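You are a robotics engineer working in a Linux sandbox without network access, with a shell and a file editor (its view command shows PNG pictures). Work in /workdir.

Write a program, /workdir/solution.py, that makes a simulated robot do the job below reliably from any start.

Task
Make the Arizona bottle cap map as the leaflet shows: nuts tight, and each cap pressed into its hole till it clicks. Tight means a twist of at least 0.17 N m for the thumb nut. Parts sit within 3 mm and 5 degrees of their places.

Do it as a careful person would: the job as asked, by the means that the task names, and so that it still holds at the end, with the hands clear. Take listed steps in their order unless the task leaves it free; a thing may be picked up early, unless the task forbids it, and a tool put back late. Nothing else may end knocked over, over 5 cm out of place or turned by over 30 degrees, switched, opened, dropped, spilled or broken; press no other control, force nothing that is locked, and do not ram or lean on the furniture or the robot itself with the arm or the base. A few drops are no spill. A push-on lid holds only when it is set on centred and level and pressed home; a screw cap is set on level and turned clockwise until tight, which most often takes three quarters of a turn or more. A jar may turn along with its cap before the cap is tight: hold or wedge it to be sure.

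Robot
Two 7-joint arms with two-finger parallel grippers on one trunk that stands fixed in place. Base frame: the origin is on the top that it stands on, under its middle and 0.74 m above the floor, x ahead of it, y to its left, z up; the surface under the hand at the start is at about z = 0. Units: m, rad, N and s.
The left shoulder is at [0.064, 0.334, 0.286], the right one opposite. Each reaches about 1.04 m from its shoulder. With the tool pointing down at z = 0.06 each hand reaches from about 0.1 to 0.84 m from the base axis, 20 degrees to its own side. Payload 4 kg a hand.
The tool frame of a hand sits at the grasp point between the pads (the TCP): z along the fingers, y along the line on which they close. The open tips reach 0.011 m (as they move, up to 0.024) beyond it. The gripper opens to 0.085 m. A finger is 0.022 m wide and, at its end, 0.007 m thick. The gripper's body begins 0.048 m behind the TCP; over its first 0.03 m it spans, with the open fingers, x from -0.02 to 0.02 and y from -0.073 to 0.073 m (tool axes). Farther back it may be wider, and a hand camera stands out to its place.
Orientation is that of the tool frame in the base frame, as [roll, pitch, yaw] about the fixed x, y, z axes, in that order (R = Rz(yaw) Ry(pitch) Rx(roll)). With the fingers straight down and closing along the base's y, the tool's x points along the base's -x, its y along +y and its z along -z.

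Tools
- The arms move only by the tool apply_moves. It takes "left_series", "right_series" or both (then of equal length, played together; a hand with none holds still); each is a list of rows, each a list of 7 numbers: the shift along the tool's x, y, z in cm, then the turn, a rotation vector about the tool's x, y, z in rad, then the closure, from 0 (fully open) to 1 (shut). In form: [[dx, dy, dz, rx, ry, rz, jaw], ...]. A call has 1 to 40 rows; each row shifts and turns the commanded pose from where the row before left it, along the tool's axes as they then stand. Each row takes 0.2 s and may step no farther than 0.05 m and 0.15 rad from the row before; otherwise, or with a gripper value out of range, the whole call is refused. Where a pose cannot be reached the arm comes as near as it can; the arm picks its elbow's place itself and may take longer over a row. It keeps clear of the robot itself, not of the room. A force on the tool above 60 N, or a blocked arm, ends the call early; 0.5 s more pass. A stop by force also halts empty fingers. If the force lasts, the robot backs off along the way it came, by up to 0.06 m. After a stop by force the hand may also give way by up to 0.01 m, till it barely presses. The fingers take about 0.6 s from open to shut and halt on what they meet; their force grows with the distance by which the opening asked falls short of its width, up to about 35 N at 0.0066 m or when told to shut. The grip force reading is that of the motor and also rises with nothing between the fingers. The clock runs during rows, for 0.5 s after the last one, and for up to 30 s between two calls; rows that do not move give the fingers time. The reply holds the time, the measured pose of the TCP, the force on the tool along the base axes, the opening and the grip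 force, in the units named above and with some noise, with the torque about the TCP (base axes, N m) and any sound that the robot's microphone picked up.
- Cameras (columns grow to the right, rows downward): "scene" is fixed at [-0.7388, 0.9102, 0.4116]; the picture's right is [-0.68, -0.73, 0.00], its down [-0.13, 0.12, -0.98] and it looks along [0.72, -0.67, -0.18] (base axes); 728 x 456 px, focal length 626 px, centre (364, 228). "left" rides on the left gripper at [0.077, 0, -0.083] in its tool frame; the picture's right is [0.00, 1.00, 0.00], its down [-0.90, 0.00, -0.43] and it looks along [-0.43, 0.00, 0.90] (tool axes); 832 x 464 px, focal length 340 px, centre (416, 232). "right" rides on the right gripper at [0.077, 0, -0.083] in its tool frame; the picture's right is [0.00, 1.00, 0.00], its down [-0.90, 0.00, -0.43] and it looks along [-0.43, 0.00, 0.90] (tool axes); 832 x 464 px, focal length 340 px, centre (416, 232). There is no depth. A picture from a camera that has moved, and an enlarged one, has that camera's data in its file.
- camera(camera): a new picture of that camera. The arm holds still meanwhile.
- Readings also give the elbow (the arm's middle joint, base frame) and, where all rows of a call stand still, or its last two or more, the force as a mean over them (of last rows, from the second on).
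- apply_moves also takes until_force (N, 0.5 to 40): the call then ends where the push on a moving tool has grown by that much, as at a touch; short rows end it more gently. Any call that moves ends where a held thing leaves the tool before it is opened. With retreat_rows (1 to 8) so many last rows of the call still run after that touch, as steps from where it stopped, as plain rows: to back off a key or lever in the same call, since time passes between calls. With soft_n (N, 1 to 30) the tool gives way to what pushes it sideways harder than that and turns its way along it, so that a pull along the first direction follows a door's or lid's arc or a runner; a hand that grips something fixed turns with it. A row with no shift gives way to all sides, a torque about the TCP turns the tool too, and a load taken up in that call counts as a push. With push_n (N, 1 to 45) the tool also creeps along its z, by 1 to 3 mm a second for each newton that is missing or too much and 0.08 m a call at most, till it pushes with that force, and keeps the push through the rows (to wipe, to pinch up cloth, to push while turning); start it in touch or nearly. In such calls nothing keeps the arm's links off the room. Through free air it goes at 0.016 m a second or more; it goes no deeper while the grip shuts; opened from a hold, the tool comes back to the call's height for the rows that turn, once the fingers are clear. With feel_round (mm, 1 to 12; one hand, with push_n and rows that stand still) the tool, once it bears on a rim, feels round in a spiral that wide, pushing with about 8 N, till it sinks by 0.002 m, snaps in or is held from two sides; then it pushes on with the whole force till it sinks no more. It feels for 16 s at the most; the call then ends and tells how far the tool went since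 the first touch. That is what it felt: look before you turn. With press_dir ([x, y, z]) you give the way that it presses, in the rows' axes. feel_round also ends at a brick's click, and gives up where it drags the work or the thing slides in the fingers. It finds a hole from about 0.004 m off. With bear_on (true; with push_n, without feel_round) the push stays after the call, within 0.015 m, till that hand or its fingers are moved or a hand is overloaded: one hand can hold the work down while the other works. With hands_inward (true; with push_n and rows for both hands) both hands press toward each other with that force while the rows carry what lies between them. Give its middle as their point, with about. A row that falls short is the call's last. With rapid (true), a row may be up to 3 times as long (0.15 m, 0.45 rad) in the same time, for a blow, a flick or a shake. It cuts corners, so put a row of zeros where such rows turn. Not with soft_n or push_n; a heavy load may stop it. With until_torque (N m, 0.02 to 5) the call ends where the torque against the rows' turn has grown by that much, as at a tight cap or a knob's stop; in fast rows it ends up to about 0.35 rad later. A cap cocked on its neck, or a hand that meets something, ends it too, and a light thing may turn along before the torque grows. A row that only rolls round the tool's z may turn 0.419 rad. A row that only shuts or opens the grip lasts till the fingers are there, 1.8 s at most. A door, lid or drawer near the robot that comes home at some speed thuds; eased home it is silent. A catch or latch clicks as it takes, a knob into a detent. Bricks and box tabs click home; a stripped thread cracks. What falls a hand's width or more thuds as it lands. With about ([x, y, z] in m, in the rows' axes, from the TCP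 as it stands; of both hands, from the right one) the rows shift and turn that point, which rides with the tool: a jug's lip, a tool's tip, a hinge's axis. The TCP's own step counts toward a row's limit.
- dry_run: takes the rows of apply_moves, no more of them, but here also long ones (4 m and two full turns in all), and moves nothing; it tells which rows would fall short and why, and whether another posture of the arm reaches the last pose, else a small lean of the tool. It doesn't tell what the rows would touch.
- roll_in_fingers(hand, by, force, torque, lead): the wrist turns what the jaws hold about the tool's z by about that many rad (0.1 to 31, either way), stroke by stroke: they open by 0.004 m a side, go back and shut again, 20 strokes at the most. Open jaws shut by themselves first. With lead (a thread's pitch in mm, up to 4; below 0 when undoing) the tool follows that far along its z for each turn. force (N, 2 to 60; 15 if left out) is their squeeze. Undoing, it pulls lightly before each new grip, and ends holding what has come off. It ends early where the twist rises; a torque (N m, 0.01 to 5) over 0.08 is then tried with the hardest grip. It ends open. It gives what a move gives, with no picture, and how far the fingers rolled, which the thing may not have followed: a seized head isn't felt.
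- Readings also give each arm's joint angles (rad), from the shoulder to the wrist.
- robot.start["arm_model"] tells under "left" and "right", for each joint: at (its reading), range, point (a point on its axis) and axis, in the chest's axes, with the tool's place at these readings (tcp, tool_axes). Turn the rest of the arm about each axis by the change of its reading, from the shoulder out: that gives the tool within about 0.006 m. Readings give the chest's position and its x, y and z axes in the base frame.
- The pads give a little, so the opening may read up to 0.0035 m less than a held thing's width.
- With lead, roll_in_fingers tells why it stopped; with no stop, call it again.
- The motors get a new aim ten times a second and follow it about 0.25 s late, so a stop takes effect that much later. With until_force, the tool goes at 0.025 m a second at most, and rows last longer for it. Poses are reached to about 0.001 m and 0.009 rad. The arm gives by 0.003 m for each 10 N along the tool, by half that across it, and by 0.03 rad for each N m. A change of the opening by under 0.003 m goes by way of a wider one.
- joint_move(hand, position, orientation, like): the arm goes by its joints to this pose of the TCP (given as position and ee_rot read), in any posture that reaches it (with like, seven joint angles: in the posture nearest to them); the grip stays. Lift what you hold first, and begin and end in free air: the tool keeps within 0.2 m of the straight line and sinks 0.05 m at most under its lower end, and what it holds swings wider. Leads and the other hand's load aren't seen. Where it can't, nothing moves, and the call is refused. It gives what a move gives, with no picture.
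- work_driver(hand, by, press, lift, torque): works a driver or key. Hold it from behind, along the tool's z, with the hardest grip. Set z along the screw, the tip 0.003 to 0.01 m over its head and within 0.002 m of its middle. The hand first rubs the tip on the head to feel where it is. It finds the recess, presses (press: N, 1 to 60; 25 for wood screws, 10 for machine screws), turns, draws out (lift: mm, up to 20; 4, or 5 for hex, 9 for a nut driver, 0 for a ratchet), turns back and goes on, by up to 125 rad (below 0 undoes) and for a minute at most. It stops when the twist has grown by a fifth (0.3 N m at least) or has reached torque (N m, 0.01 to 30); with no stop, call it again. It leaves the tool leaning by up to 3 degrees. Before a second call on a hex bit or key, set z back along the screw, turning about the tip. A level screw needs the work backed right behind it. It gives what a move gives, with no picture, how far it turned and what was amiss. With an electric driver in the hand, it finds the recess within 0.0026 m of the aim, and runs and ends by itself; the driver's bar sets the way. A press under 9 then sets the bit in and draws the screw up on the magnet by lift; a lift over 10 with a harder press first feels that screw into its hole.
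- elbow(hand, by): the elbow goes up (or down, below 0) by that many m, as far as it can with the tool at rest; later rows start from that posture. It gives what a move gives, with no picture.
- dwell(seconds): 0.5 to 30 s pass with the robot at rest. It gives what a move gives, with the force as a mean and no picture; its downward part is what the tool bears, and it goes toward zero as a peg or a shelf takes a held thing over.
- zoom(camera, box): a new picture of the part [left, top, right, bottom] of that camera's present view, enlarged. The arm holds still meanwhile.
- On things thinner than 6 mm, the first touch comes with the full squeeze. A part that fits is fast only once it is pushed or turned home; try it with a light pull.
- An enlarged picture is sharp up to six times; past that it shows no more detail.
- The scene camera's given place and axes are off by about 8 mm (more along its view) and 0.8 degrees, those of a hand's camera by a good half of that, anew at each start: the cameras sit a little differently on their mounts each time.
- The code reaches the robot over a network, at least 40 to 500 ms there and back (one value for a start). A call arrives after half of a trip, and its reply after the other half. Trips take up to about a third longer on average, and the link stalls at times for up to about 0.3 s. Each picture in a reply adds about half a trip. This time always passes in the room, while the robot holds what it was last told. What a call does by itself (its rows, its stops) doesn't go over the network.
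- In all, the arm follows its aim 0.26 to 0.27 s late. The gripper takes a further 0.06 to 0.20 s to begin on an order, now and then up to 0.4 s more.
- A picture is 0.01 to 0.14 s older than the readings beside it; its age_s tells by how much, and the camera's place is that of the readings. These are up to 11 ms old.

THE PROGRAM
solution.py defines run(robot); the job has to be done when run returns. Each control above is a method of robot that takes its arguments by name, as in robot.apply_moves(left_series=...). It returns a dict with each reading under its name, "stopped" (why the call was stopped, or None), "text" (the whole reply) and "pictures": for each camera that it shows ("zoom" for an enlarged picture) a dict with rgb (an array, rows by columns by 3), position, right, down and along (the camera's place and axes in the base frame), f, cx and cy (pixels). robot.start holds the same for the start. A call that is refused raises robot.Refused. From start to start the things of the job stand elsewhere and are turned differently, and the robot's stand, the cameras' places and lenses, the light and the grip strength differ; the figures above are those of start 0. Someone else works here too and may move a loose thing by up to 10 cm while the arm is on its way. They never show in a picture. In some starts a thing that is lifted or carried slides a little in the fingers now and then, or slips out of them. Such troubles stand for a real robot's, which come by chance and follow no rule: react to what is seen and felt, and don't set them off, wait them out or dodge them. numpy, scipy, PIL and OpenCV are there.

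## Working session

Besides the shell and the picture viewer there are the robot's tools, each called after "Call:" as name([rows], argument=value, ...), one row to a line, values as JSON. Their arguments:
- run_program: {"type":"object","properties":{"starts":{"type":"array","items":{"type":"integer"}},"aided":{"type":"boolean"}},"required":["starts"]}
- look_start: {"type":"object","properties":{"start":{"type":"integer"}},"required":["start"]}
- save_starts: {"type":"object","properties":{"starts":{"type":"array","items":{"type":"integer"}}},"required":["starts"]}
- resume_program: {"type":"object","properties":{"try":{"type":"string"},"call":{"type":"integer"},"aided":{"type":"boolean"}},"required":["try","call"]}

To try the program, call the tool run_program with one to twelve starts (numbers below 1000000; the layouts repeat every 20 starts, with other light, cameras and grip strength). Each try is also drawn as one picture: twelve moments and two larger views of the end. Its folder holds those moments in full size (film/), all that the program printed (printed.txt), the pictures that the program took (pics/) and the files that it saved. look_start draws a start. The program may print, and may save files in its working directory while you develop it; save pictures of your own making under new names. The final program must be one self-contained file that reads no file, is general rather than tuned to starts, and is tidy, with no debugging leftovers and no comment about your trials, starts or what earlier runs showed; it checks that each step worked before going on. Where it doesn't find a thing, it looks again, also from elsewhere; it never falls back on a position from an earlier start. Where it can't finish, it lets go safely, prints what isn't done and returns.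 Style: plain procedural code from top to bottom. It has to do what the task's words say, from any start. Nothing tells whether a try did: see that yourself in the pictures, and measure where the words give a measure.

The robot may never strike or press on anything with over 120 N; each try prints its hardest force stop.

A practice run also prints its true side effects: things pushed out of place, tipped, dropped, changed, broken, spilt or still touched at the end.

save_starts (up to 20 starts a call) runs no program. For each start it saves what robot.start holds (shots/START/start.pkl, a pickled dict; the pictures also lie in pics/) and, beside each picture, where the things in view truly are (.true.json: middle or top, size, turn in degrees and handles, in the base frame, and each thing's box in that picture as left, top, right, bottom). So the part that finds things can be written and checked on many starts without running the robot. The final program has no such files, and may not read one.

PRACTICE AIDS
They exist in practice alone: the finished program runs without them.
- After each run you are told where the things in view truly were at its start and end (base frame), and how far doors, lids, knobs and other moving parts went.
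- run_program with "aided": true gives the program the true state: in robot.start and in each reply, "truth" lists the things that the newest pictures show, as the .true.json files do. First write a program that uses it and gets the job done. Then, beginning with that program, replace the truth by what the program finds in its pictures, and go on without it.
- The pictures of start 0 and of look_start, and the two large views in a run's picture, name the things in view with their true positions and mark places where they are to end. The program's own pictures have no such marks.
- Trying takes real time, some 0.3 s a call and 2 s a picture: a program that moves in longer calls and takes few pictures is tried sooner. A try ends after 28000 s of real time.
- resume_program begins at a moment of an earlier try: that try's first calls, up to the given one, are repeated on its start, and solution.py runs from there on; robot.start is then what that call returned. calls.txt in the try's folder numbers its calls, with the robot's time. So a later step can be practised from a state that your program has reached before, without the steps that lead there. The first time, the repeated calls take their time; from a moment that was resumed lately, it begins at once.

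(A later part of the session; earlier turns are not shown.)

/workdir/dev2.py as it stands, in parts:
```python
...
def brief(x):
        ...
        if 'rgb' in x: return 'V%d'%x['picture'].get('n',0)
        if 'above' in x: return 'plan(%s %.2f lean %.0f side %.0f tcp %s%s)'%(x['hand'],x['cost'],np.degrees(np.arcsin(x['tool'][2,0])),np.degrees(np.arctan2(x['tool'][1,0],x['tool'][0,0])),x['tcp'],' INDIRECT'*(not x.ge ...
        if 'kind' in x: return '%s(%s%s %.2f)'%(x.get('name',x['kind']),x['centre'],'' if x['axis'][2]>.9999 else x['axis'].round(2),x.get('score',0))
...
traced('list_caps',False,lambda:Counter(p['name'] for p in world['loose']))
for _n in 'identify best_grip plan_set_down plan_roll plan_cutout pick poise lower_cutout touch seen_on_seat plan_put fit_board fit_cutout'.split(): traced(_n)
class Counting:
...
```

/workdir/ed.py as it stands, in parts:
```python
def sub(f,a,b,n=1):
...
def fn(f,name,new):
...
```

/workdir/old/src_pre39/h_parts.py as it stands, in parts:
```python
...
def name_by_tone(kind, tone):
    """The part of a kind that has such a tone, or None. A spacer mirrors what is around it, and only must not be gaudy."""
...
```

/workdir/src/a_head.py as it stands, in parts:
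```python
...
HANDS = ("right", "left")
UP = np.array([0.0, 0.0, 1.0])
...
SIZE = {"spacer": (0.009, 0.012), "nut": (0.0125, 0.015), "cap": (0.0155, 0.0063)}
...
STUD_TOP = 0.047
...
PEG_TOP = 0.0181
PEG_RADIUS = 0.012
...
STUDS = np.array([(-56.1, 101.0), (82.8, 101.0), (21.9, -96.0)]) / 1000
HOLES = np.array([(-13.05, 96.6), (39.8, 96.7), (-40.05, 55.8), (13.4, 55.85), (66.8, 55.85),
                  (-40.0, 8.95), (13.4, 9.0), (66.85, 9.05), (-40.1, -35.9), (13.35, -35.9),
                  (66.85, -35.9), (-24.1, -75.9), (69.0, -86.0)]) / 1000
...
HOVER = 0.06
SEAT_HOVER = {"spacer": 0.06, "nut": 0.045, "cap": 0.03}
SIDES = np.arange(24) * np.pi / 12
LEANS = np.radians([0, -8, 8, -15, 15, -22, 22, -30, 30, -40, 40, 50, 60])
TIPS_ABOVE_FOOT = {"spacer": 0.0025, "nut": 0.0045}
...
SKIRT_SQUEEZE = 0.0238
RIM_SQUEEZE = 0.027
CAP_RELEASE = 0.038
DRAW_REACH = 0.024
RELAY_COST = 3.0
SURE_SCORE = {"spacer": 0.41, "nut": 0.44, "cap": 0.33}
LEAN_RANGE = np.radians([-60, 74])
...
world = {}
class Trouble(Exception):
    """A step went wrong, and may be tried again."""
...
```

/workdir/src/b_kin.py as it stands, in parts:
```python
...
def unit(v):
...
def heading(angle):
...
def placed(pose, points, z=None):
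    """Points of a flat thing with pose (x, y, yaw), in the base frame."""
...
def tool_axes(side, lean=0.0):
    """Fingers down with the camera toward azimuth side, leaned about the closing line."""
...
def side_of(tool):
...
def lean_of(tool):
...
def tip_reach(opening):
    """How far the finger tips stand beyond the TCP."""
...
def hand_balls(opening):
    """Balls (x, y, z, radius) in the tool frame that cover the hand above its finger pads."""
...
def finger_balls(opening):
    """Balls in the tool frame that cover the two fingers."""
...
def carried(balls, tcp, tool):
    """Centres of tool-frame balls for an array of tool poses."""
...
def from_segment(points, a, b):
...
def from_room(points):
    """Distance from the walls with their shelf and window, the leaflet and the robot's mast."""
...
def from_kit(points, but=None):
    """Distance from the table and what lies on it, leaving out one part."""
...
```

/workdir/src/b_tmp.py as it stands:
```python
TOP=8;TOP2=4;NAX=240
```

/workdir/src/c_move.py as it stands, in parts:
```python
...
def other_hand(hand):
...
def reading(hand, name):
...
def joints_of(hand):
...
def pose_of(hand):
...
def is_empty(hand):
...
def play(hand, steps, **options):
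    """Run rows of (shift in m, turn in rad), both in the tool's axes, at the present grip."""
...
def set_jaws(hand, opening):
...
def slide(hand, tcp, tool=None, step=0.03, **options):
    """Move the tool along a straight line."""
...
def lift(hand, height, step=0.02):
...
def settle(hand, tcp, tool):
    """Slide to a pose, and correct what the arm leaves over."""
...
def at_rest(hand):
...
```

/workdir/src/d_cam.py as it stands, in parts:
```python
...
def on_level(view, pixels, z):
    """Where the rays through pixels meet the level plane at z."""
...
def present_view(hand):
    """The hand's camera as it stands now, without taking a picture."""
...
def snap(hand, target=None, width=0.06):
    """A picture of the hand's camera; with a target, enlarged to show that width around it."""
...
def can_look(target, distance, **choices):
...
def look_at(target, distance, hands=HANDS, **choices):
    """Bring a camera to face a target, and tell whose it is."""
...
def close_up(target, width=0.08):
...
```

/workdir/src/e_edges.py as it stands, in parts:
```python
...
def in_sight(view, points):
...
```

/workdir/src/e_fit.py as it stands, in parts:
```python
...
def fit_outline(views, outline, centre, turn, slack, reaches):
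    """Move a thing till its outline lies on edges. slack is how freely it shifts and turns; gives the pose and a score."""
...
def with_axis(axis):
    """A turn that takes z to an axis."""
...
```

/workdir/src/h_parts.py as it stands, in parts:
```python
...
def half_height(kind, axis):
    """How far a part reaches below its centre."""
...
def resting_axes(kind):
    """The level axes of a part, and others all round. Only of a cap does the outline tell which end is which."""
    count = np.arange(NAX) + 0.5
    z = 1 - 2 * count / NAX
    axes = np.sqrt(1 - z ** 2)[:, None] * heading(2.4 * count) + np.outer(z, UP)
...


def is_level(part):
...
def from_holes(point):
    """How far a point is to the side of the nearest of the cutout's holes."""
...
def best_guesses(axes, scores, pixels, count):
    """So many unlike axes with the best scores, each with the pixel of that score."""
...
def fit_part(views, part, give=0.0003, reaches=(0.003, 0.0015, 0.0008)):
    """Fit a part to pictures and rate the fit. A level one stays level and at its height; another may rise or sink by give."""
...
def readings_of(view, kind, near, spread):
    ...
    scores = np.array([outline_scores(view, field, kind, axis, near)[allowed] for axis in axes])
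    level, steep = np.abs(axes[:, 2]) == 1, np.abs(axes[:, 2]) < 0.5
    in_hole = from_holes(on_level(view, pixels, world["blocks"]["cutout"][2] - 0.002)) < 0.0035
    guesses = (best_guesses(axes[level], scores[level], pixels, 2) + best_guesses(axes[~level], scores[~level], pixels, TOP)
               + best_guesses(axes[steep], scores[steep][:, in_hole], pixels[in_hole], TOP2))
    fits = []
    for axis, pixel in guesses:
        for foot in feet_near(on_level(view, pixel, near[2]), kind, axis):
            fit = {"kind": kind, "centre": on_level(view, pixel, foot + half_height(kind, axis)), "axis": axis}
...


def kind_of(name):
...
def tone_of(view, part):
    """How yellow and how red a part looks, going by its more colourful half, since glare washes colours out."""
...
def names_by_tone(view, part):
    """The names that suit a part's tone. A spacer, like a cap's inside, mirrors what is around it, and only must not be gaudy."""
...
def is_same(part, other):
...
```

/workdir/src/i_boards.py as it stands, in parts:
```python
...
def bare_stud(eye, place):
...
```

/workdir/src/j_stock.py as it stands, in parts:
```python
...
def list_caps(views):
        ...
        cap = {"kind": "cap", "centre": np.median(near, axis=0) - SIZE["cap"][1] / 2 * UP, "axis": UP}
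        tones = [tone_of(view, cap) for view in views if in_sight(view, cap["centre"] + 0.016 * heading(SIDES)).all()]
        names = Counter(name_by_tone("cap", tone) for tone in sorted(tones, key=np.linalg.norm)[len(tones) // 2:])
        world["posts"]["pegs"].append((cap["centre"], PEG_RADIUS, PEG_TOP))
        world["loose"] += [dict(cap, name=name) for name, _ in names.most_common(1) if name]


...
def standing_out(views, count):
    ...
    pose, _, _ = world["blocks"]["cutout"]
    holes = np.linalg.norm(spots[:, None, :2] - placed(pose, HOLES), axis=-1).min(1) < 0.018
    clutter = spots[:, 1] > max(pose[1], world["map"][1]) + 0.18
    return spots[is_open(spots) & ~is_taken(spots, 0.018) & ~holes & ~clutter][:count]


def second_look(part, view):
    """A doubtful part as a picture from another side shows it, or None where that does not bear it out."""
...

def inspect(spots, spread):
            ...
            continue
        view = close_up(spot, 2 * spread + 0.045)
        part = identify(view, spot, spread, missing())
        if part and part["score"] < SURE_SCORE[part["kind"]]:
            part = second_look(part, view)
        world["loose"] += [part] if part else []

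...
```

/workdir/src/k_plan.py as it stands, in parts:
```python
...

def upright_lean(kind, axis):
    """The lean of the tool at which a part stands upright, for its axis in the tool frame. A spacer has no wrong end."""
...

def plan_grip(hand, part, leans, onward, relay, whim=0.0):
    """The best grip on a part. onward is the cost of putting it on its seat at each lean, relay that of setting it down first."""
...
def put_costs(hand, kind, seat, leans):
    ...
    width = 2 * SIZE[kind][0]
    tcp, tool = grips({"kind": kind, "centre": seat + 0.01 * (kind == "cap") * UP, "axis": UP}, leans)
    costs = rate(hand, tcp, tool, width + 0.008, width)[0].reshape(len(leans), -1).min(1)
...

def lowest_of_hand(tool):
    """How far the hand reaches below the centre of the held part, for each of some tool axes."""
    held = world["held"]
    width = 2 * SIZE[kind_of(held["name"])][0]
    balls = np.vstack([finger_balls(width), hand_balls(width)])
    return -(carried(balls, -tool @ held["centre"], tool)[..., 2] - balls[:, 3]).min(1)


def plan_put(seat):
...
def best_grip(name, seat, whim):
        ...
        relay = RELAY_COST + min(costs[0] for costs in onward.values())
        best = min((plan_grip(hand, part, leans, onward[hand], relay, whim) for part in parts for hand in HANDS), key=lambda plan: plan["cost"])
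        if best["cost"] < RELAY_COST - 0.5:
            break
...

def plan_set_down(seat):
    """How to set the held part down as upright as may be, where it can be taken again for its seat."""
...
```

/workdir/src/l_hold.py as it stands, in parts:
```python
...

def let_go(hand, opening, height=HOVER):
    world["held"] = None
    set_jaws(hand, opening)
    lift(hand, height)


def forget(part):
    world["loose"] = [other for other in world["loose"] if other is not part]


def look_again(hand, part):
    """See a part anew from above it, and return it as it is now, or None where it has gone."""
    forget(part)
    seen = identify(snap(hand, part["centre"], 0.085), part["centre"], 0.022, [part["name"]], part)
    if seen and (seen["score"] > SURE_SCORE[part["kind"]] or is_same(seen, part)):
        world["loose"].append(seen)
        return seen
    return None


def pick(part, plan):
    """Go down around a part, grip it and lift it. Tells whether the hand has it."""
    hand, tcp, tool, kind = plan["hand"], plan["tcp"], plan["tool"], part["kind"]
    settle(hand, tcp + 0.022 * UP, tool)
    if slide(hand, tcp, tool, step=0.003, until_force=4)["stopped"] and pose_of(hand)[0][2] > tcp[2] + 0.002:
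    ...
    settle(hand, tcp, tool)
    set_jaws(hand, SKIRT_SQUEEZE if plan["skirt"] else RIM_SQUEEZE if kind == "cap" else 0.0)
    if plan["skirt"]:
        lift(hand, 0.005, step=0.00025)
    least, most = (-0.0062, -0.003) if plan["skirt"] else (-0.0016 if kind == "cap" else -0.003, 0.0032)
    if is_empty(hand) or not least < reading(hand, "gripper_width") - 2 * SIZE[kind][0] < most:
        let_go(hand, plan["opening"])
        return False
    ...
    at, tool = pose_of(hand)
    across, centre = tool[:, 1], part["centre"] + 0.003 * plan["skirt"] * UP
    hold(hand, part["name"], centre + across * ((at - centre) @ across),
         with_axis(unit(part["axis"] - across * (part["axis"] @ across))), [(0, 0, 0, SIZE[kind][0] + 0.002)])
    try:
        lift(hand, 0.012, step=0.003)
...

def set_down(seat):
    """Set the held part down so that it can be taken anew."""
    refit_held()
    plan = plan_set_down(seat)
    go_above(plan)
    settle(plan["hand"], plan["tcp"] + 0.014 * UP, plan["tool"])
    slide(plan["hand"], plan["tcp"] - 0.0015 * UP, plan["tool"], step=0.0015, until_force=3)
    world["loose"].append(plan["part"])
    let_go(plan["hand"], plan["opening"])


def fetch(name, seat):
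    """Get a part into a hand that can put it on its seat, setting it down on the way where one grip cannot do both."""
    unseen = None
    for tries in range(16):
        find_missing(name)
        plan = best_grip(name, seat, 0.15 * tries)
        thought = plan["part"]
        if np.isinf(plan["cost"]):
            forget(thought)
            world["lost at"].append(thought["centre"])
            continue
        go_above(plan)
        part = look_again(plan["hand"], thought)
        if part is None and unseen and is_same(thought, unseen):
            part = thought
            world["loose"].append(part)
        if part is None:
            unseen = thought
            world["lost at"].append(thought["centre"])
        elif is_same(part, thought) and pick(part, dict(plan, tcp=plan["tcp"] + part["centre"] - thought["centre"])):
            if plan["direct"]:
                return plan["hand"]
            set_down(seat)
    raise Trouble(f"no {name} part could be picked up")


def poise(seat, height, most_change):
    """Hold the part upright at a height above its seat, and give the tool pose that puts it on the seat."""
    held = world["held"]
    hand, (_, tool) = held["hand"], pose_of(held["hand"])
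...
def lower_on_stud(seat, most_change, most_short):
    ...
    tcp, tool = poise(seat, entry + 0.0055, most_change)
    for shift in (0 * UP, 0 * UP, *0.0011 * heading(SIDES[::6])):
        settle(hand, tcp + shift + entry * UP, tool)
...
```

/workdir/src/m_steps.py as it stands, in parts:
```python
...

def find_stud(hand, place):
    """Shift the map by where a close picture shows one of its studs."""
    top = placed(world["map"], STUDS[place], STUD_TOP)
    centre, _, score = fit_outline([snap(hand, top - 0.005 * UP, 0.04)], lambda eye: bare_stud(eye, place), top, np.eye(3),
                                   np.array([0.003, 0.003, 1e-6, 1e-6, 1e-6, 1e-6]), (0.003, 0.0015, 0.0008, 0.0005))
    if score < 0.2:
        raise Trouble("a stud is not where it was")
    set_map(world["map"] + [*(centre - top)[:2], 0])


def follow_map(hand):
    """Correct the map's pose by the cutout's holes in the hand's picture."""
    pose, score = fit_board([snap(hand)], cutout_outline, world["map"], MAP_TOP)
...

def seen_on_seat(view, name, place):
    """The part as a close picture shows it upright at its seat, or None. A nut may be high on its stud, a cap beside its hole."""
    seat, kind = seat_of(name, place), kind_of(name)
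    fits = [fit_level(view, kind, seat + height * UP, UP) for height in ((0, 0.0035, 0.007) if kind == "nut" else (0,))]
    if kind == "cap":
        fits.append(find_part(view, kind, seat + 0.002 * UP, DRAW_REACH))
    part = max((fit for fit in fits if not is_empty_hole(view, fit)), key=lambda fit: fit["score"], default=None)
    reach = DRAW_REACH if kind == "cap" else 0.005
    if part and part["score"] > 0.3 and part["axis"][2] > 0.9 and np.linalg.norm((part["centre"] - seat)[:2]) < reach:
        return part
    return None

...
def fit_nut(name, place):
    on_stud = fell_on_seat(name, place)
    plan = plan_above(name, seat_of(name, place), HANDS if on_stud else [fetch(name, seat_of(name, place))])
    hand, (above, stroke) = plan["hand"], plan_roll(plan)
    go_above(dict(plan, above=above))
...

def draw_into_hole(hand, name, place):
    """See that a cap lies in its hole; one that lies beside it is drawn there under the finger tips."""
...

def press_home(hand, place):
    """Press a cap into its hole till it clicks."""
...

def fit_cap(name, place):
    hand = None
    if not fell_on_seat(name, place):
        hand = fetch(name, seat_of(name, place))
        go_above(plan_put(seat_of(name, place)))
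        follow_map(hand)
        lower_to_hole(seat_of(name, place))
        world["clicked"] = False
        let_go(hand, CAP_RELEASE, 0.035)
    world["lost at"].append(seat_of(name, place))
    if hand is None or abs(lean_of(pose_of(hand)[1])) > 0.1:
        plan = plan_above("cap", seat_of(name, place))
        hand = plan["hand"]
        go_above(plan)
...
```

```bash
cd /workdir; rm src/b_tmp.py; cat > /tmp/e.py <<'EOF'
from ed import *
# ---- parts
sub('h_parts.py','np.arange(NAX) + 0.5','np.arange(240) + 0.5')
sub('h_parts.py','1 - 2 * count / NAX','1 - count / 120')
sub('h_parts.py','''    level, steep = np.abs(axes[:, 2]) == 1, np.abs(axes[:, 2]) < 0.5
    in_hole = from_holes(on_level(view, pixels, world["blocks"]["cutout"][2] - 0.002)) < 0.0035
    guesses = (best_guesses(axes[level], scores[level], pixels, 2) + best_guesses(axes[~level], scores[~level], pixels, TOP)
               + best_guesses(axes[steep], scores[steep][:, in_hole], pixels[in_hole], TOP2))
    fits = []
    for axis, pixel in guesses:
''','''    level = np.abs(axes[:, 2]) == 1
    fits = []
    for axis, pixel in best_guesses(axes[level], scores[level], pixels, 2) + best_guesses(axes[~level], scores[~level], pixels, 8):
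''')
# ---- stock
sub('j_stock.py','''        tones = [tone_of(view, cap) for view in views if in_sight(view, cap["centre"] + 0.016 * heading(SIDES)).all()]
        names = Counter(name_by_tone("cap", tone) for tone in sorted(tones, key=np.linalg.norm)[len(tones) // 2:])
        world["posts"]["pegs"].append((cap["centre"], PEG_RADIUS, PEG_TOP))
        world["loose"] += [dict(cap, name=name) for name, _ in names.most_common(1) if name]
''','''        seeing = [view for view in views if in_sight(view, cap["centre"] + 0.016 * heading(SIDES)).all()]
        seeing.sort(key=lambda view: np.linalg.norm(tone_of(view, cap)))
        names = Counter(name for view in seeing[len(seeing) // 2:] for name in names_by_tone(view, cap))
        world["posts"]["pegs"].append((cap["centre"], PEG_RADIUS, PEG_TOP))
        world["loose"] += [dict(cap, name=name) for name, _ in names.most_common(1)]
''')
sub('j_stock.py','''    holes = np.linalg.norm(spots[:, None, :2] - placed(pose, HOLES), axis=-1).min(1) < 0.018
''','')
sub('j_stock.py','& ~holes & ~clutter','& (from_holes(spots) > 0.018) & ~clutter')
fn('j_stock.py','second_look','''
def make_out(view, near, spread, names, former=None):
    """The part that a picture shows near a point, or None. Where it is doubtful or not level, a picture from another side decides."""
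    part = identify([view], near, spread, names, former)
    if not part or former and is_same(part, former):
        return part
    sure, way = part["score"] > SURE_SCORE[part["kind"]], view["at"] - part["centre"]
    choices = {"sides": np.arctan2(way[1], way[0]) + SIDES[4:-3], "leans": (0.0, 0.22)}
    if sure and is_level(part) or not can_look(part["centre"], 0.2, **choices):
        return part if sure else None
    other = snap(look_at(part["centre"], 0.2, **choices), part["centre"], 0.08)
    part = identify([view, other], part["centre"], 0.018, names)
    return part if part and part["score"] > SURE_SCORE[part["kind"]] - 0.04 else None
''')
sub('j_stock.py','''        view = close_up(spot, 2 * spread + 0.045)
        part = identify(view, spot, spread, missing())
        if part and part["score"] < SURE_SCORE[part["kind"]]:
            part = second_look(part, view)
''','''        part = make_out(close_up(spot, 2 * spread + 0.045), spot, spread, missing())
''')
# ---- plans
fn('k_plan.py','grips','''
def side_grips(part, leans):
    """Tool poses that take a part across its round side, and a cap across its rim."""
    kind, middle = part["kind"], part["centre"]
    side, lean = (v.ravel() for v in np.meshgrid(sides_of(part), leans))
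    inset = np.sign(lean) * np.interp(np.abs(lean), [0.17, 0.45, 0.8, 1.05], [0.010, 0.005, 0, -0.003])
    if kind == "cap":
        middle, depth = middle - SIZE[kind][1] / 2 * part["axis"], np.interp(np.abs(lean), [0, 0.26], [0.0031, 0.0053])
    else:
        depth = min(half_height(kind, part["axis"]) - TIPS_ABOVE_FOOT[kind], 0.007)
    return corner_poses(kind, middle - np.outer(depth, UP) - inset[:, None] * heading(side), side, lean, np.sign(lean))
''')
sub('k_plan.py','''def upright_lean(''','''def face_grips(part):
    """Tool poses that pinch the upper half of a part that stands on its edge by its two faces."""
    radius, height = SIZE[part["kind"]]
    side, lean = (v.ravel() for v in np.meshgrid(sides_of(part) + np.pi / 2, LEANS[:5]))
    tool, middle = tool_axes(side, lean), part["centre"] - 0.4 * radius * part["axis"][2] * part["axis"] * [1, 1, 0]
    return middle - tip_reach(height) * tool[:, :, 2], tool


def grips(part, leans):
    """The kinds of grip that suit a part, each with its tool poses, its cost, the opening asked for, and the widths that it may hold."""
    kind, (radius, height) = part["kind"], SIZE[part["kind"]]
    squeeze, give = (RIM_SQUEEZE, 0.0016) if kind == "cap" else (0.0, 0.003)
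    found = [("side", side_grips(part, leans), 0.0, squeeze, (2 * radius - give, 2 * radius + 0.0032))]
    if len(leans) > 1 and kind == "cap" and part["axis"][2] > 0.8:
        found.append(("skirt", skirt_grips(part), 1.5, SKIRT_SQUEEZE, (2 * radius - 0.0062, 2 * radius - 0.003)))
    if len(leans) > 1 and abs(part["axis"][2]) < 0.55:
        found.append(("face", face_grips(part), 2.0, 0.0, (height - 0.0045, height + 0.0025)))
    return [dict(zip(("way", "poses", "cost", "squeeze", "widths"), grip)) for grip in found]


def upright_lean(''')
fn('k_plan.py','plan_grip','''
def plan_grip(hand, part, grip, leans, onward, relay, whim=0.0):
    """The best pose for a grip. onward is the cost of putting the part on its seat at each lean, relay that of setting it down first."""
    kind, (tcp, tool) = part["kind"], grip["poses"]
    nudges = NUDGES if len(leans) > 1 else NUDGES[:1]
    extra = np.repeat(300 * np.abs(nudges).sum(1), len(tcp)) + grip["cost"]
    tcp = np.vstack([tcp + along * np.cross(UP, tool[:, :, 1]) + up * UP for along, up in nudges])
    tool = np.tile(tool, (len(nudges), 1, 1))
    if grip["way"] == "face":
        width, direct, indirect = SIZE[kind][1] + 0.004, np.full(len(tcp), np.inf), relay
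    else:
        width, needed = 2 * SIZE[kind][0], upright_lean(kind, part["axis"] @ tool)
        off = np.abs(needed[:, None] - leans)
        direct = np.where(off.min(1) < 0.1, onward[off.argmin(1)], np.inf)
        indirect = relay + tilt_cost(needed - np.clip(needed, *LEAN_RANGE))
    extra += np.minimum(direct, indirect) + 0.8 * np.abs(lean_of(tool)) + world["random"].uniform(0, whim, len(tcp))
    plan = cheapest(hand, tcp, tool, width + 0.012, width, extra, part)
    return dict(plan, part=part, grip=grip, direct=(direct < indirect)[plan["index"]])
''')
sub('k_plan.py','tcp, tool = grips({"kind"','tcp, tool = side_grips({"kind"')
fn('k_plan.py','lowest_of_hand','''
def lowest_of_hand(tool):
    """How far the hand reaches below the centre of the held part, for each of some tool axes."""
    held = world["held"]
    opening = reading(held["hand"], "gripper_width") + 0.008
    balls = np.vstack([finger_balls(opening), finger_balls(opening - 0.008), hand_balls(opening)])
    return -(carried(balls, -tool @ held["centre"], tool)[..., 2] - balls[:, 3]).min(1)
''')
fn('k_plan.py','plan_above','''
def plan_above(tips, width, hover, hands=HANDS, but=None):
    """How to bring the finger tips, so far apart, straight down to a point."""
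    tcp = np.tile(tips + tip_reach(width) * UP, (len(SIDES), 1))
    plans = [cheapest(hand, tcp, tool_axes(SIDES), width + 0.008, width, 0.15 * (not at_rest(other_hand(hand))), but, hover)
             for hand in hands]
    plan = min(plans, key=lambda plan: plan["cost"])
    if np.isinf(plan["cost"]):
        raise Trouble(f"no hand can get above {np.round(tips, 2)}")
    return plan
''')
sub('k_plan.py','''        best = min((plan_grip(hand, part, leans, onward[hand], relay, whim) for part in parts for hand in HANDS), key=lambda plan: plan["cost"])
''','''        plans = [plan_grip(hand, part, grip, leans, onward[hand], relay, whim)
                 for part in parts for grip in grips(part, leans) for hand in HANDS]
        best = min(plans, key=lambda plan: plan["cost"])
''')
fn('k_plan.py','plan_set_down','''
def set_down_tools(kind, axis):
    """Tool axes in which to set down a part that has an axis in the tool frame, and the tilt that it then has."""
    if abs(axis[1]) > 0.7:
        roll = Rotation.from_rotvec([-np.sign(axis[1]) * FACE_ROLL, 0, 0]).as_matrix()
        return tool_axes(SIDES) @ roll, np.full(len(SIDES), np.pi / 2 - FACE_ROLL)
    needed = upright_lean(kind, axis)
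    leans = np.clip(needed, *LEAN_RANGE) * (np.array([1, 0.9, 0.75, 0.55]) if abs(needed) > 0.4 else np.ones(1))
    side, lean = (v.ravel() for v in np.meshgrid(SIDES, leans))
    return tool_axes(side, lean), np.abs(needed - lean)


def plan_set_down(seat):
    """How to set the held part down as upright as may be, where it can be taken again for its seat."""
    held = world["held"]
    hand, kind, axis = held["hand"], kind_of(held["name"]), held["turn"][:, 2]
    (tool, tilt), width = set_down_tools(kind, axis), reading(hand, "gripper_width")
    feet = np.array([half_height(kind, turn @ axis) for turn in tool])
    clear = np.maximum(feet, 0.002 + lowest_of_hand(tool))
    onward = {name: put_costs(name, kind, seat, LEANS[:1]) for name in HANDS}
    plans = []
    for on_pegs in (True, False) if kind == "cap" else (False,):
        heights = feet if on_pegs else clear
        extra = np.where(tilt < 0.1, 0, np.inf) if on_pegs else 2 + tilt_cost(tilt) + 60 * (clear - feet)
        spots = sorted(free_spots(on_pegs), key=lambda spot: np.linalg.norm(spot[:2] - [0.33, seat[1] - 0.15]))
        for spot in spots[::max(1, len(spots) // 20)]:
            plan = cheapest(hand, spot + np.outer(heights, UP) - tool @ held["centre"], tool, width + 0.01, width, extra)
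            if np.isfinite(plan["cost"]):
                part = {"name": held["name"], "kind": kind, "centre": spot + half_height(kind, UP) * UP, "axis": UP}
                clear_of_floor = dict(part, centre=spot + 0.01 * UP)
                again = min(plan_grip(name, clear_of_floor, grips(clear_of_floor, LEANS[:1])[0], LEANS[:1], onward[name], 6)["cost"]
                            for name in HANDS)
                away = np.linalg.norm(plan["tcp"] - pose_of(hand)[0])
                plans.append(dict(plan, part=part, tilt=tilt[plan["index"]], cost=plan["cost"] + min(again, 6) + 2 * away))
    if not plans:
        raise Trouble(f"there is no room to set the {held['name']} part down")
    return min(plans, key=lambda plan: plan["cost"])
''')
sub('a_head.py','CAP_RELEASE = 0.038\n','CAP_RELEASE = 0.0345\nFACE_ROLL = 0.7\nNUDGES = np.array([(0, 0), (0, 0.0015), (0, 0.003), (0.004, 0), (-0.004, 0)])\n')
# ---- holding
fn('l_hold.py','let_go','''
def let_go(hand, opening, height=HOVER):
    """Open the fingers and draw them upward, square to the line on which they close."""
    world["held"] = None
    set_jaws(hand, opening)
    tcp, tool = pose_of(hand)
    slide(hand, tcp + height * unit(UP - tool[2, 1] * tool[:, 1]), step=0.02)
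''')
fn('l_hold.py','look_again','''
def look_again(hand, part):
    """See a part anew from above it. Gives it as it is now where that is as it was, else None."""
    forget(part)
    seen = identify([snap(hand, part["centre"], 0.085)], part["centre"], 0.006, [part["name"]], part)
    if seen and is_same(seen, part):
        world["loose"].append(seen)
        return seen
    return None
''')
sub('l_hold.py','''    hand, tcp, tool, kind = plan["hand"], plan["tcp"], plan["tool"], part["kind"]
''','''    hand, tcp, tool, grip = plan["hand"], plan["tcp"], plan["tool"], plan["grip"]
''')
sub('l_hold.py','''    set_jaws(hand, SKIRT_SQUEEZE if plan["skirt"] else RIM_SQUEEZE if kind == "cap" else 0.0)
    if plan["skirt"]:
        lift(hand, 0.005, step=0.00025)
    least, most = (-0.0062, -0.003) if plan["skirt"] else (-0.0016 if kind == "cap" else -0.003, 0.0032)
    if is_empty(hand) or not least < reading(hand, "gripper_width") - 2 * SIZE[kind][0] < most:
''','''    set_jaws(hand, grip["squeeze"])
    raised = 0.005 * (grip["way"] == "skirt")
    if raised:
        lift(hand, raised, step=0.00025)
    if is_empty(hand) or not grip["widths"][0] < reading(hand, "gripper_width") < grip["widths"][1]:
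''')
sub('l_hold.py','''    across, centre = tool[:, 1], part["centre"] + 0.003 * plan["skirt"] * UP
    hold(hand, part["name"], centre + across * ((at - centre) @ across),
         with_axis(unit(part["axis"] - across * (part["axis"] @ across))), [(0, 0, 0, SIZE[kind][0] + 0.002)])
''','''    across, centre = tool[:, 1], part["centre"] + 0.6 * raised * UP
    pinched = across * (part["axis"] @ across)
    hold(hand, part["name"], centre + across * ((at - centre) @ across),
         with_axis(unit(pinched if grip["way"] == "face" else part["axis"] - pinched)), [(0, 0, 0, SIZE[part["kind"]][0] + 0.002)])
''')
fn('l_hold.py','set_down','''
def set_down(seat):
    """Set the held part down so that it can be taken anew, and see how it has come to lie."""
    refit_held()
    plan = plan_set_down(seat)
    go_above(plan)
    settle(plan["hand"], plan["tcp"] + 0.014 * UP, plan["tool"])
    slide(plan["hand"], plan["tcp"] - 0.0015 * UP, plan["tool"], step=0.0015, until_force=3)
    if plan["tilt"] < 0.3:
        world["loose"].append(plan["part"])
    else:
        world["lost at"].append(plan["part"]["centre"])
    let_go(plan["hand"], plan["opening"])


def hand_above(point, but=None):
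    """Bring a hand straight above a point, unless one is there, and tell which."""
    for hand in HANDS:
        tcp, tool = pose_of(hand)
        if np.linalg.norm((tcp - point)[:2]) < 0.02 and 0.04 < tcp[2] - point[2] < 0.09 and tool[2, 2] < -0.995:
            return hand
    plan = plan_above(point, 0.0, 0.035, but=but)
    go_above(plan)
    return plan["hand"]


def touch(hand, point, force):
    """Press the shut finger tips down on a point, and tell the height at which they meet that force."""
    tool, tcp = tool_axes(side_of(pose_of(hand)[1])), point + tip_reach(0) * UP
    set_jaws(hand, 0.0)
    settle(hand, tcp + 0.008 * UP, tool)
    slide(hand, tcp - (0.003 + 0.0004 * force) * UP, tool, step=0.001, until_force=force)
    return pose_of(hand)[0][2] - tip_reach(0)


def drag(part, aside, way):
    """Draw a part along under the finger tips, which bear on its top so far aside of its middle."""
    top = part["centre"] + aside + half_height(part["kind"], -part["axis"]) * UP
    hand = hand_above(top, part)
    touch(hand, top - 0.002 * UP, 2)
    play(hand, np.zeros((5, 6)), push_n=DRAG_PUSH)
    slide(hand, pose_of(hand)[0] + way, step=0.001, push_n=DRAG_PUSH)
    lift(hand, 0.04)


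def draw_clear(part):
    """Draw a part that cannot be gripped toward where there is the most room; out of a hole, by its high side."""
    ways = heading(SIDES)
    places = part["centre"] + 0.025 * ways
    room = from_kit(places[:, None] + 0.02 * ways + 0.002 * UP, part).min(1) + 0.1 * np.minimum(from_room(places), 0.1)
    high = unit(-part["axis"] * [1, 1, 0] * np.sign(part["axis"][2]))
    if from_holes(part["centre"]) < 0.012:
        room += ways @ high
    way = ways[(room + world["random"].uniform(0, 0.002, len(ways))).argmax()]
    forget(part)
    world["lost at"].append(part["centre"] + 0.02 * way)
    drag(part, 0.005 * (way if is_level(part) else high), 0.025 * way)
''')
fn('l_hold.py','fetch','''
def fetch(name, seat):
    """Get a part into a hand that can put it on its seat, setting it down on the way where one grip cannot do both."""
    misses, unseen = 0, None
    for tries in range(20):
        find_missing(name)
        plan = best_grip(name, seat, 0.15 * tries)
        thought = plan["part"]
        if np.isinf(plan["cost"]) or misses == 4:
            misses = 0
            draw_clear(thought)
            continue
        go_above(plan)
        part = look_again(plan["hand"], thought)
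        if part is None and unseen and is_same(thought, unseen):
            part = thought
            world["loose"].append(part)
        if part is None:
            unseen = thought
            world["lost at"].append(thought["centre"])
        elif not pick(part, dict(plan, tcp=plan["tcp"] + part["centre"] - thought["centre"])):
            misses += 1
        elif plan["direct"]:
            return plan["hand"]
        else:
            misses = 0
            set_down(seat)
    raise Trouble(f"no {name} part could be picked up")
''')
sub('a_head.py','DRAW_REACH = 0.024\n','DRAW_REACH = 0.024\nDRAG_PUSH = 4\n')
sub('l_hold.py','''*0.0011 * heading(SIDES[::6])):''','''*0.0011 * heading(SIDES[::6]), *0.0022 * heading(SIDES[3::6])):''')
# ---- steps
fn('m_steps.py','touch','')
fn('m_steps.py','find_stud','''
def find_stud(hand, place):
    """Shift the map by where a close picture shows one of its studs, unless the held part hides it."""
    top, (tcp, tool) = placed(world["map"], STUDS[place], STUD_TOP), pose_of(hand)
    if from_segment(tcp + tool @ world["held"]["centre"], present_view(hand)["at"], top) < HIDES:
        return
    centre, _, score = fit_outline([snap(hand, top - 0.005 * UP, 0.04)], lambda eye: bare_stud(eye, place), top, np.eye(3),
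                                   np.array([0.003, 0.003, 1e-6, 1e-6, 1e-6, 1e-6]), (0.003, 0.0015, 0.0008, 0.0005))
    if score < 0.2:
        raise Trouble("a stud is not where it was")
    set_map(world["map"] + [*(centre - top)[:2], 0])
''')
fn('m_steps.py','seen_on_seat','''
def seen_on_seat(view, name, place):
    """The part as a close picture shows it about upright at its seat, or None. A nut may be high on its stud, a cap beside its hole."""
    seated = {"name": name, "kind": kind_of(name), "centre": seat_of(name, place), "axis": UP}
    if seated["kind"] == "cap":
        part = make_out(view, seated["centre"], DRAW_REACH, [name], dict(seated, centre=seated["centre"] + 0.001 * UP))
        return part if part and part["axis"][2] > 0.88 else None
    fits = [fit_part([view], dict(seated, centre=seated["centre"] + height * UP)) for height in ((0, 0.0035, 0.007) if name == "nut" else (0,))]
    part = max(fits, key=lambda fit: fit["score"])
    return part if part["score"] > 0.3 and np.linalg.norm((part["centre"] - seated["centre"])[:2]) < 0.005 else None
''')
sub('m_steps.py','''    plan = plan_above(name, seat_of(name, place), HANDS if on_stud else [fetch(name, seat_of(name, place))])
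''','''    hands = HANDS if on_stud else [fetch(name, seat_of(name, place))]
    plan = plan_above(seat_of(name, place) - 0.002 * UP, 2 * SIZE[name][0], SEAT_HOVER[name], hands)
''')
fn('m_steps.py','draw_into_hole','')
fn('m_steps.py','press_home','''
def look_at_cap(name, place):
    """The cap that lies at a hole, and the way from the middle of its rim to that of the hole."""
    looked_from = [joints_of(hand) for hand in HANDS]
    hand = hand_above(seat_of(name, place) + SIZE["cap"][1] / 2 * UP)
    if world["asked opening"][hand] < CAP_RELEASE:
        set_jaws(hand, CAP_RELEASE)
    if np.abs(joints_of(hand) - looked_from[HANDS.index(hand)]).max() > 0.05:
        follow_map(hand)
    cap = seen_on_seat(snap(hand, seat_of(name, place), 0.075), name, place)
    if not cap:
        raise Trouble("the cap does not lie at its hole")
    return cap, (seat_of(name, place) - cap["centre"] + SIZE["cap"][1] / 2 * cap["axis"]) * [1, 1, 0]


def press_home(name, place):
    """Press a cap into its hole till it clicks. One that lies off or aslant is first drawn there by its rear, which holds it level."""
    top = seat_of(name, place) + SIZE["cap"][1] / 2 * UP
    for tries in range(5):
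        cap, way = look_at_cap(name, place)
        if cap["axis"][2] < 0.99 or np.linalg.norm(way) > (0.0012 if tries else 0.0022):
            drag(cap, -0.007 * unit(way), way)
            cap, way = look_at_cap(name, place)
        if cap["axis"][2] > 0.99 and np.linalg.norm(way) < 0.0028:
            hand = hand_above(top)
            height = touch(hand, top, 30 if tries else 18)
            lift(hand, 0.04)
            if world["clicked"] or tries and -0.0015 < height - top[2] < -0.0004:
                return
    world["loose"].append(cap)
    raise Trouble("the cap does not go home in its hole")
''')
fn('m_steps.py','fit_cap','''
def fit_cap(name, place):
    if not fell_on_seat(name, place):
        hand = fetch(name, seat_of(name, place))
        go_above(plan_put(seat_of(name, place)))
        follow_map(hand)
        lower_to_hole(seat_of(name, place))
        world["clicked"] = False
        let_go(hand, CAP_RELEASE, 0.035)
    world["lost at"].append(seat_of(name, place))
    press_home(name, place)
    mark_fitted(name, place)
''')
sub('dev2.py',"' SKIRT'*bool(x.get('skirt'))","(' '+x['grip']['way'] if isinstance(x.get('grip'),dict) else '')")
sub('dev2.py','draw_into_hole','press_home drag draw_clear')
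sub('dev2.py',"'identify best_grip","'identify make_out look_at_cap best_grip")
EOF
./py /tmp/e.py; sed -i 's/< HIDES/< 0.016/' src/m_steps.py; ./mk.sh src/z_main.py dev2.py; python3 und.py
```

```text
unused ['copy', 'functools']
```

```bash
cd /workdir; sed -i 's/tries and -0.0015 < height/tries and -0.0025 < height/' src/m_steps.py; grep -h "identify\|seen_on_seat" runs/038_start4/log.txt | sed -n '1,12p;20,26p' | cut -c1-220; ls runs | tail -14
```

```text
  35  132.5 . . = identify V35 [ 0.308 -0.312  0.019] 0.0150 [spacer,nut] -> nut([ 0.309  -0.3112  0.0175] 0.78) 
  36  132.5 . . = identify V36 [ 0.214  -0.344   0.0158] 0.0150 [spacer,nut] -> None 
  37  132.5 . . = identify V37 [ 0.458 -0.396  0.009] 0.0150 [spacer,nut] -> spacer([ 0.4574 -0.3945  0.006 ] 0.52) 
  38  132.5 . . = identify V38 [ 0.256  -0.344   0.0189] 0.0150 [spacer,nut] -> spacer([ 0.257  -0.3463  0.016 ] 0.50) 
  40  137.5 . . = identify V40 [ 0.498 -0.34   0.009] 0.0150 [spacer,nut] -> nut([ 0.4977 -0.3396  0.0075] 0.76) 
  41  137.5 . . = identify V41 [ 0.496 -0.286  0.009] 0.0150 [spacer,nut] -> spacer([ 0.4953 -0.287   0.006 ] 0.54) 
  43  140.8 . . = identify V43 [ 0.496 -0.142  0.009] 0.0150 [nut] -> nut([ 0.4968 -0.141   0.0075] 0.76) 
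  53  159.2 . = identify V53 [ 0.4953 -0.287   0.006 ] 0.0220 [spacer] spacer([ 0.4953 -0.287   0.006 ] 0.54) -> spacer([ 0.4954 -0.2868  0.006 ] 0.50) 
  76  191.7 . = seen_on_seat V76 spacer 1 -> spacer([0.3202 0.0155 0.026 ] 0.37) 
  79  198.0 . = identify V79 [ 0.4574 -0.3945  0.006 ] 0.0220 [spacer] spacer([ 0.4574 -0.3945  0.006 ] 0.52) -> spacer([ 0.4569 -0.3943  0.006 ] 0.57) 
 101  231.5 . = seen_on_seat V101 spacer 2 -> spacer([0.1229 0.0768 0.026 ] 0.44) 
 107  246.6 . = identify V107 [ 0.257  -0.3463  0.016 ] 0.0220 [spacer] spacer([ 0.257  -0.3463  0.016 ] 0.50) -> spacer([ 0.2568 -0.346   0.016 ] 0.64) 
 529 1046.4 . . = seen_on_seat V529 red 7 -> cap([0.225  0.0314 0.039 ] 0.63) 
 537 1060.7 . = identify V537 [ 0.4287 -0.1432  0.0211] 0.0220 [yellow] yellow([ 0.4287 -0.1432  0.0211] 0.00) -> yellow([ 0.4284 -0.1432  0.0212] 0.44) 
 557 1083.9 . . = seen_on_seat V557 yellow 1 -> cap([0.3137 0.0571 0.039 ] 0.59) 
 569 1101.6 . = identify V569 [ 0.4286 -0.2052  0.0211] 0.0220 [yellow] yellow([ 0.4286 -0.2052  0.0211] 0.00) -> yellow([ 0.4284 -0.2052  0.0212] 0.46) 
 596 1133.3 . . = seen_on_seat V596 yellow 3 -> cap([0.2731 0.0844 0.039 ] 0.48) 
 603 1145.5 . = identify V603 [ 0.3007 -0.0813  0.0211] 0.0220 [white] white([ 0.3007 -0.0813  0.0211] 0.00) -> white([ 0.3006 -0.0815  0.0212] 0.56) 
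 621 1166.7 . . = seen_on_seat V621 white 6 -> cap([0.2263 0.0852 0.039 ] 0.62) 
037_start4
037_start8
038_start10
038_start11
038_start13
038_start14
038_start15
038_start16
038_start18
038_start19
038_start4
038_start6
038_start7
038_start9
```

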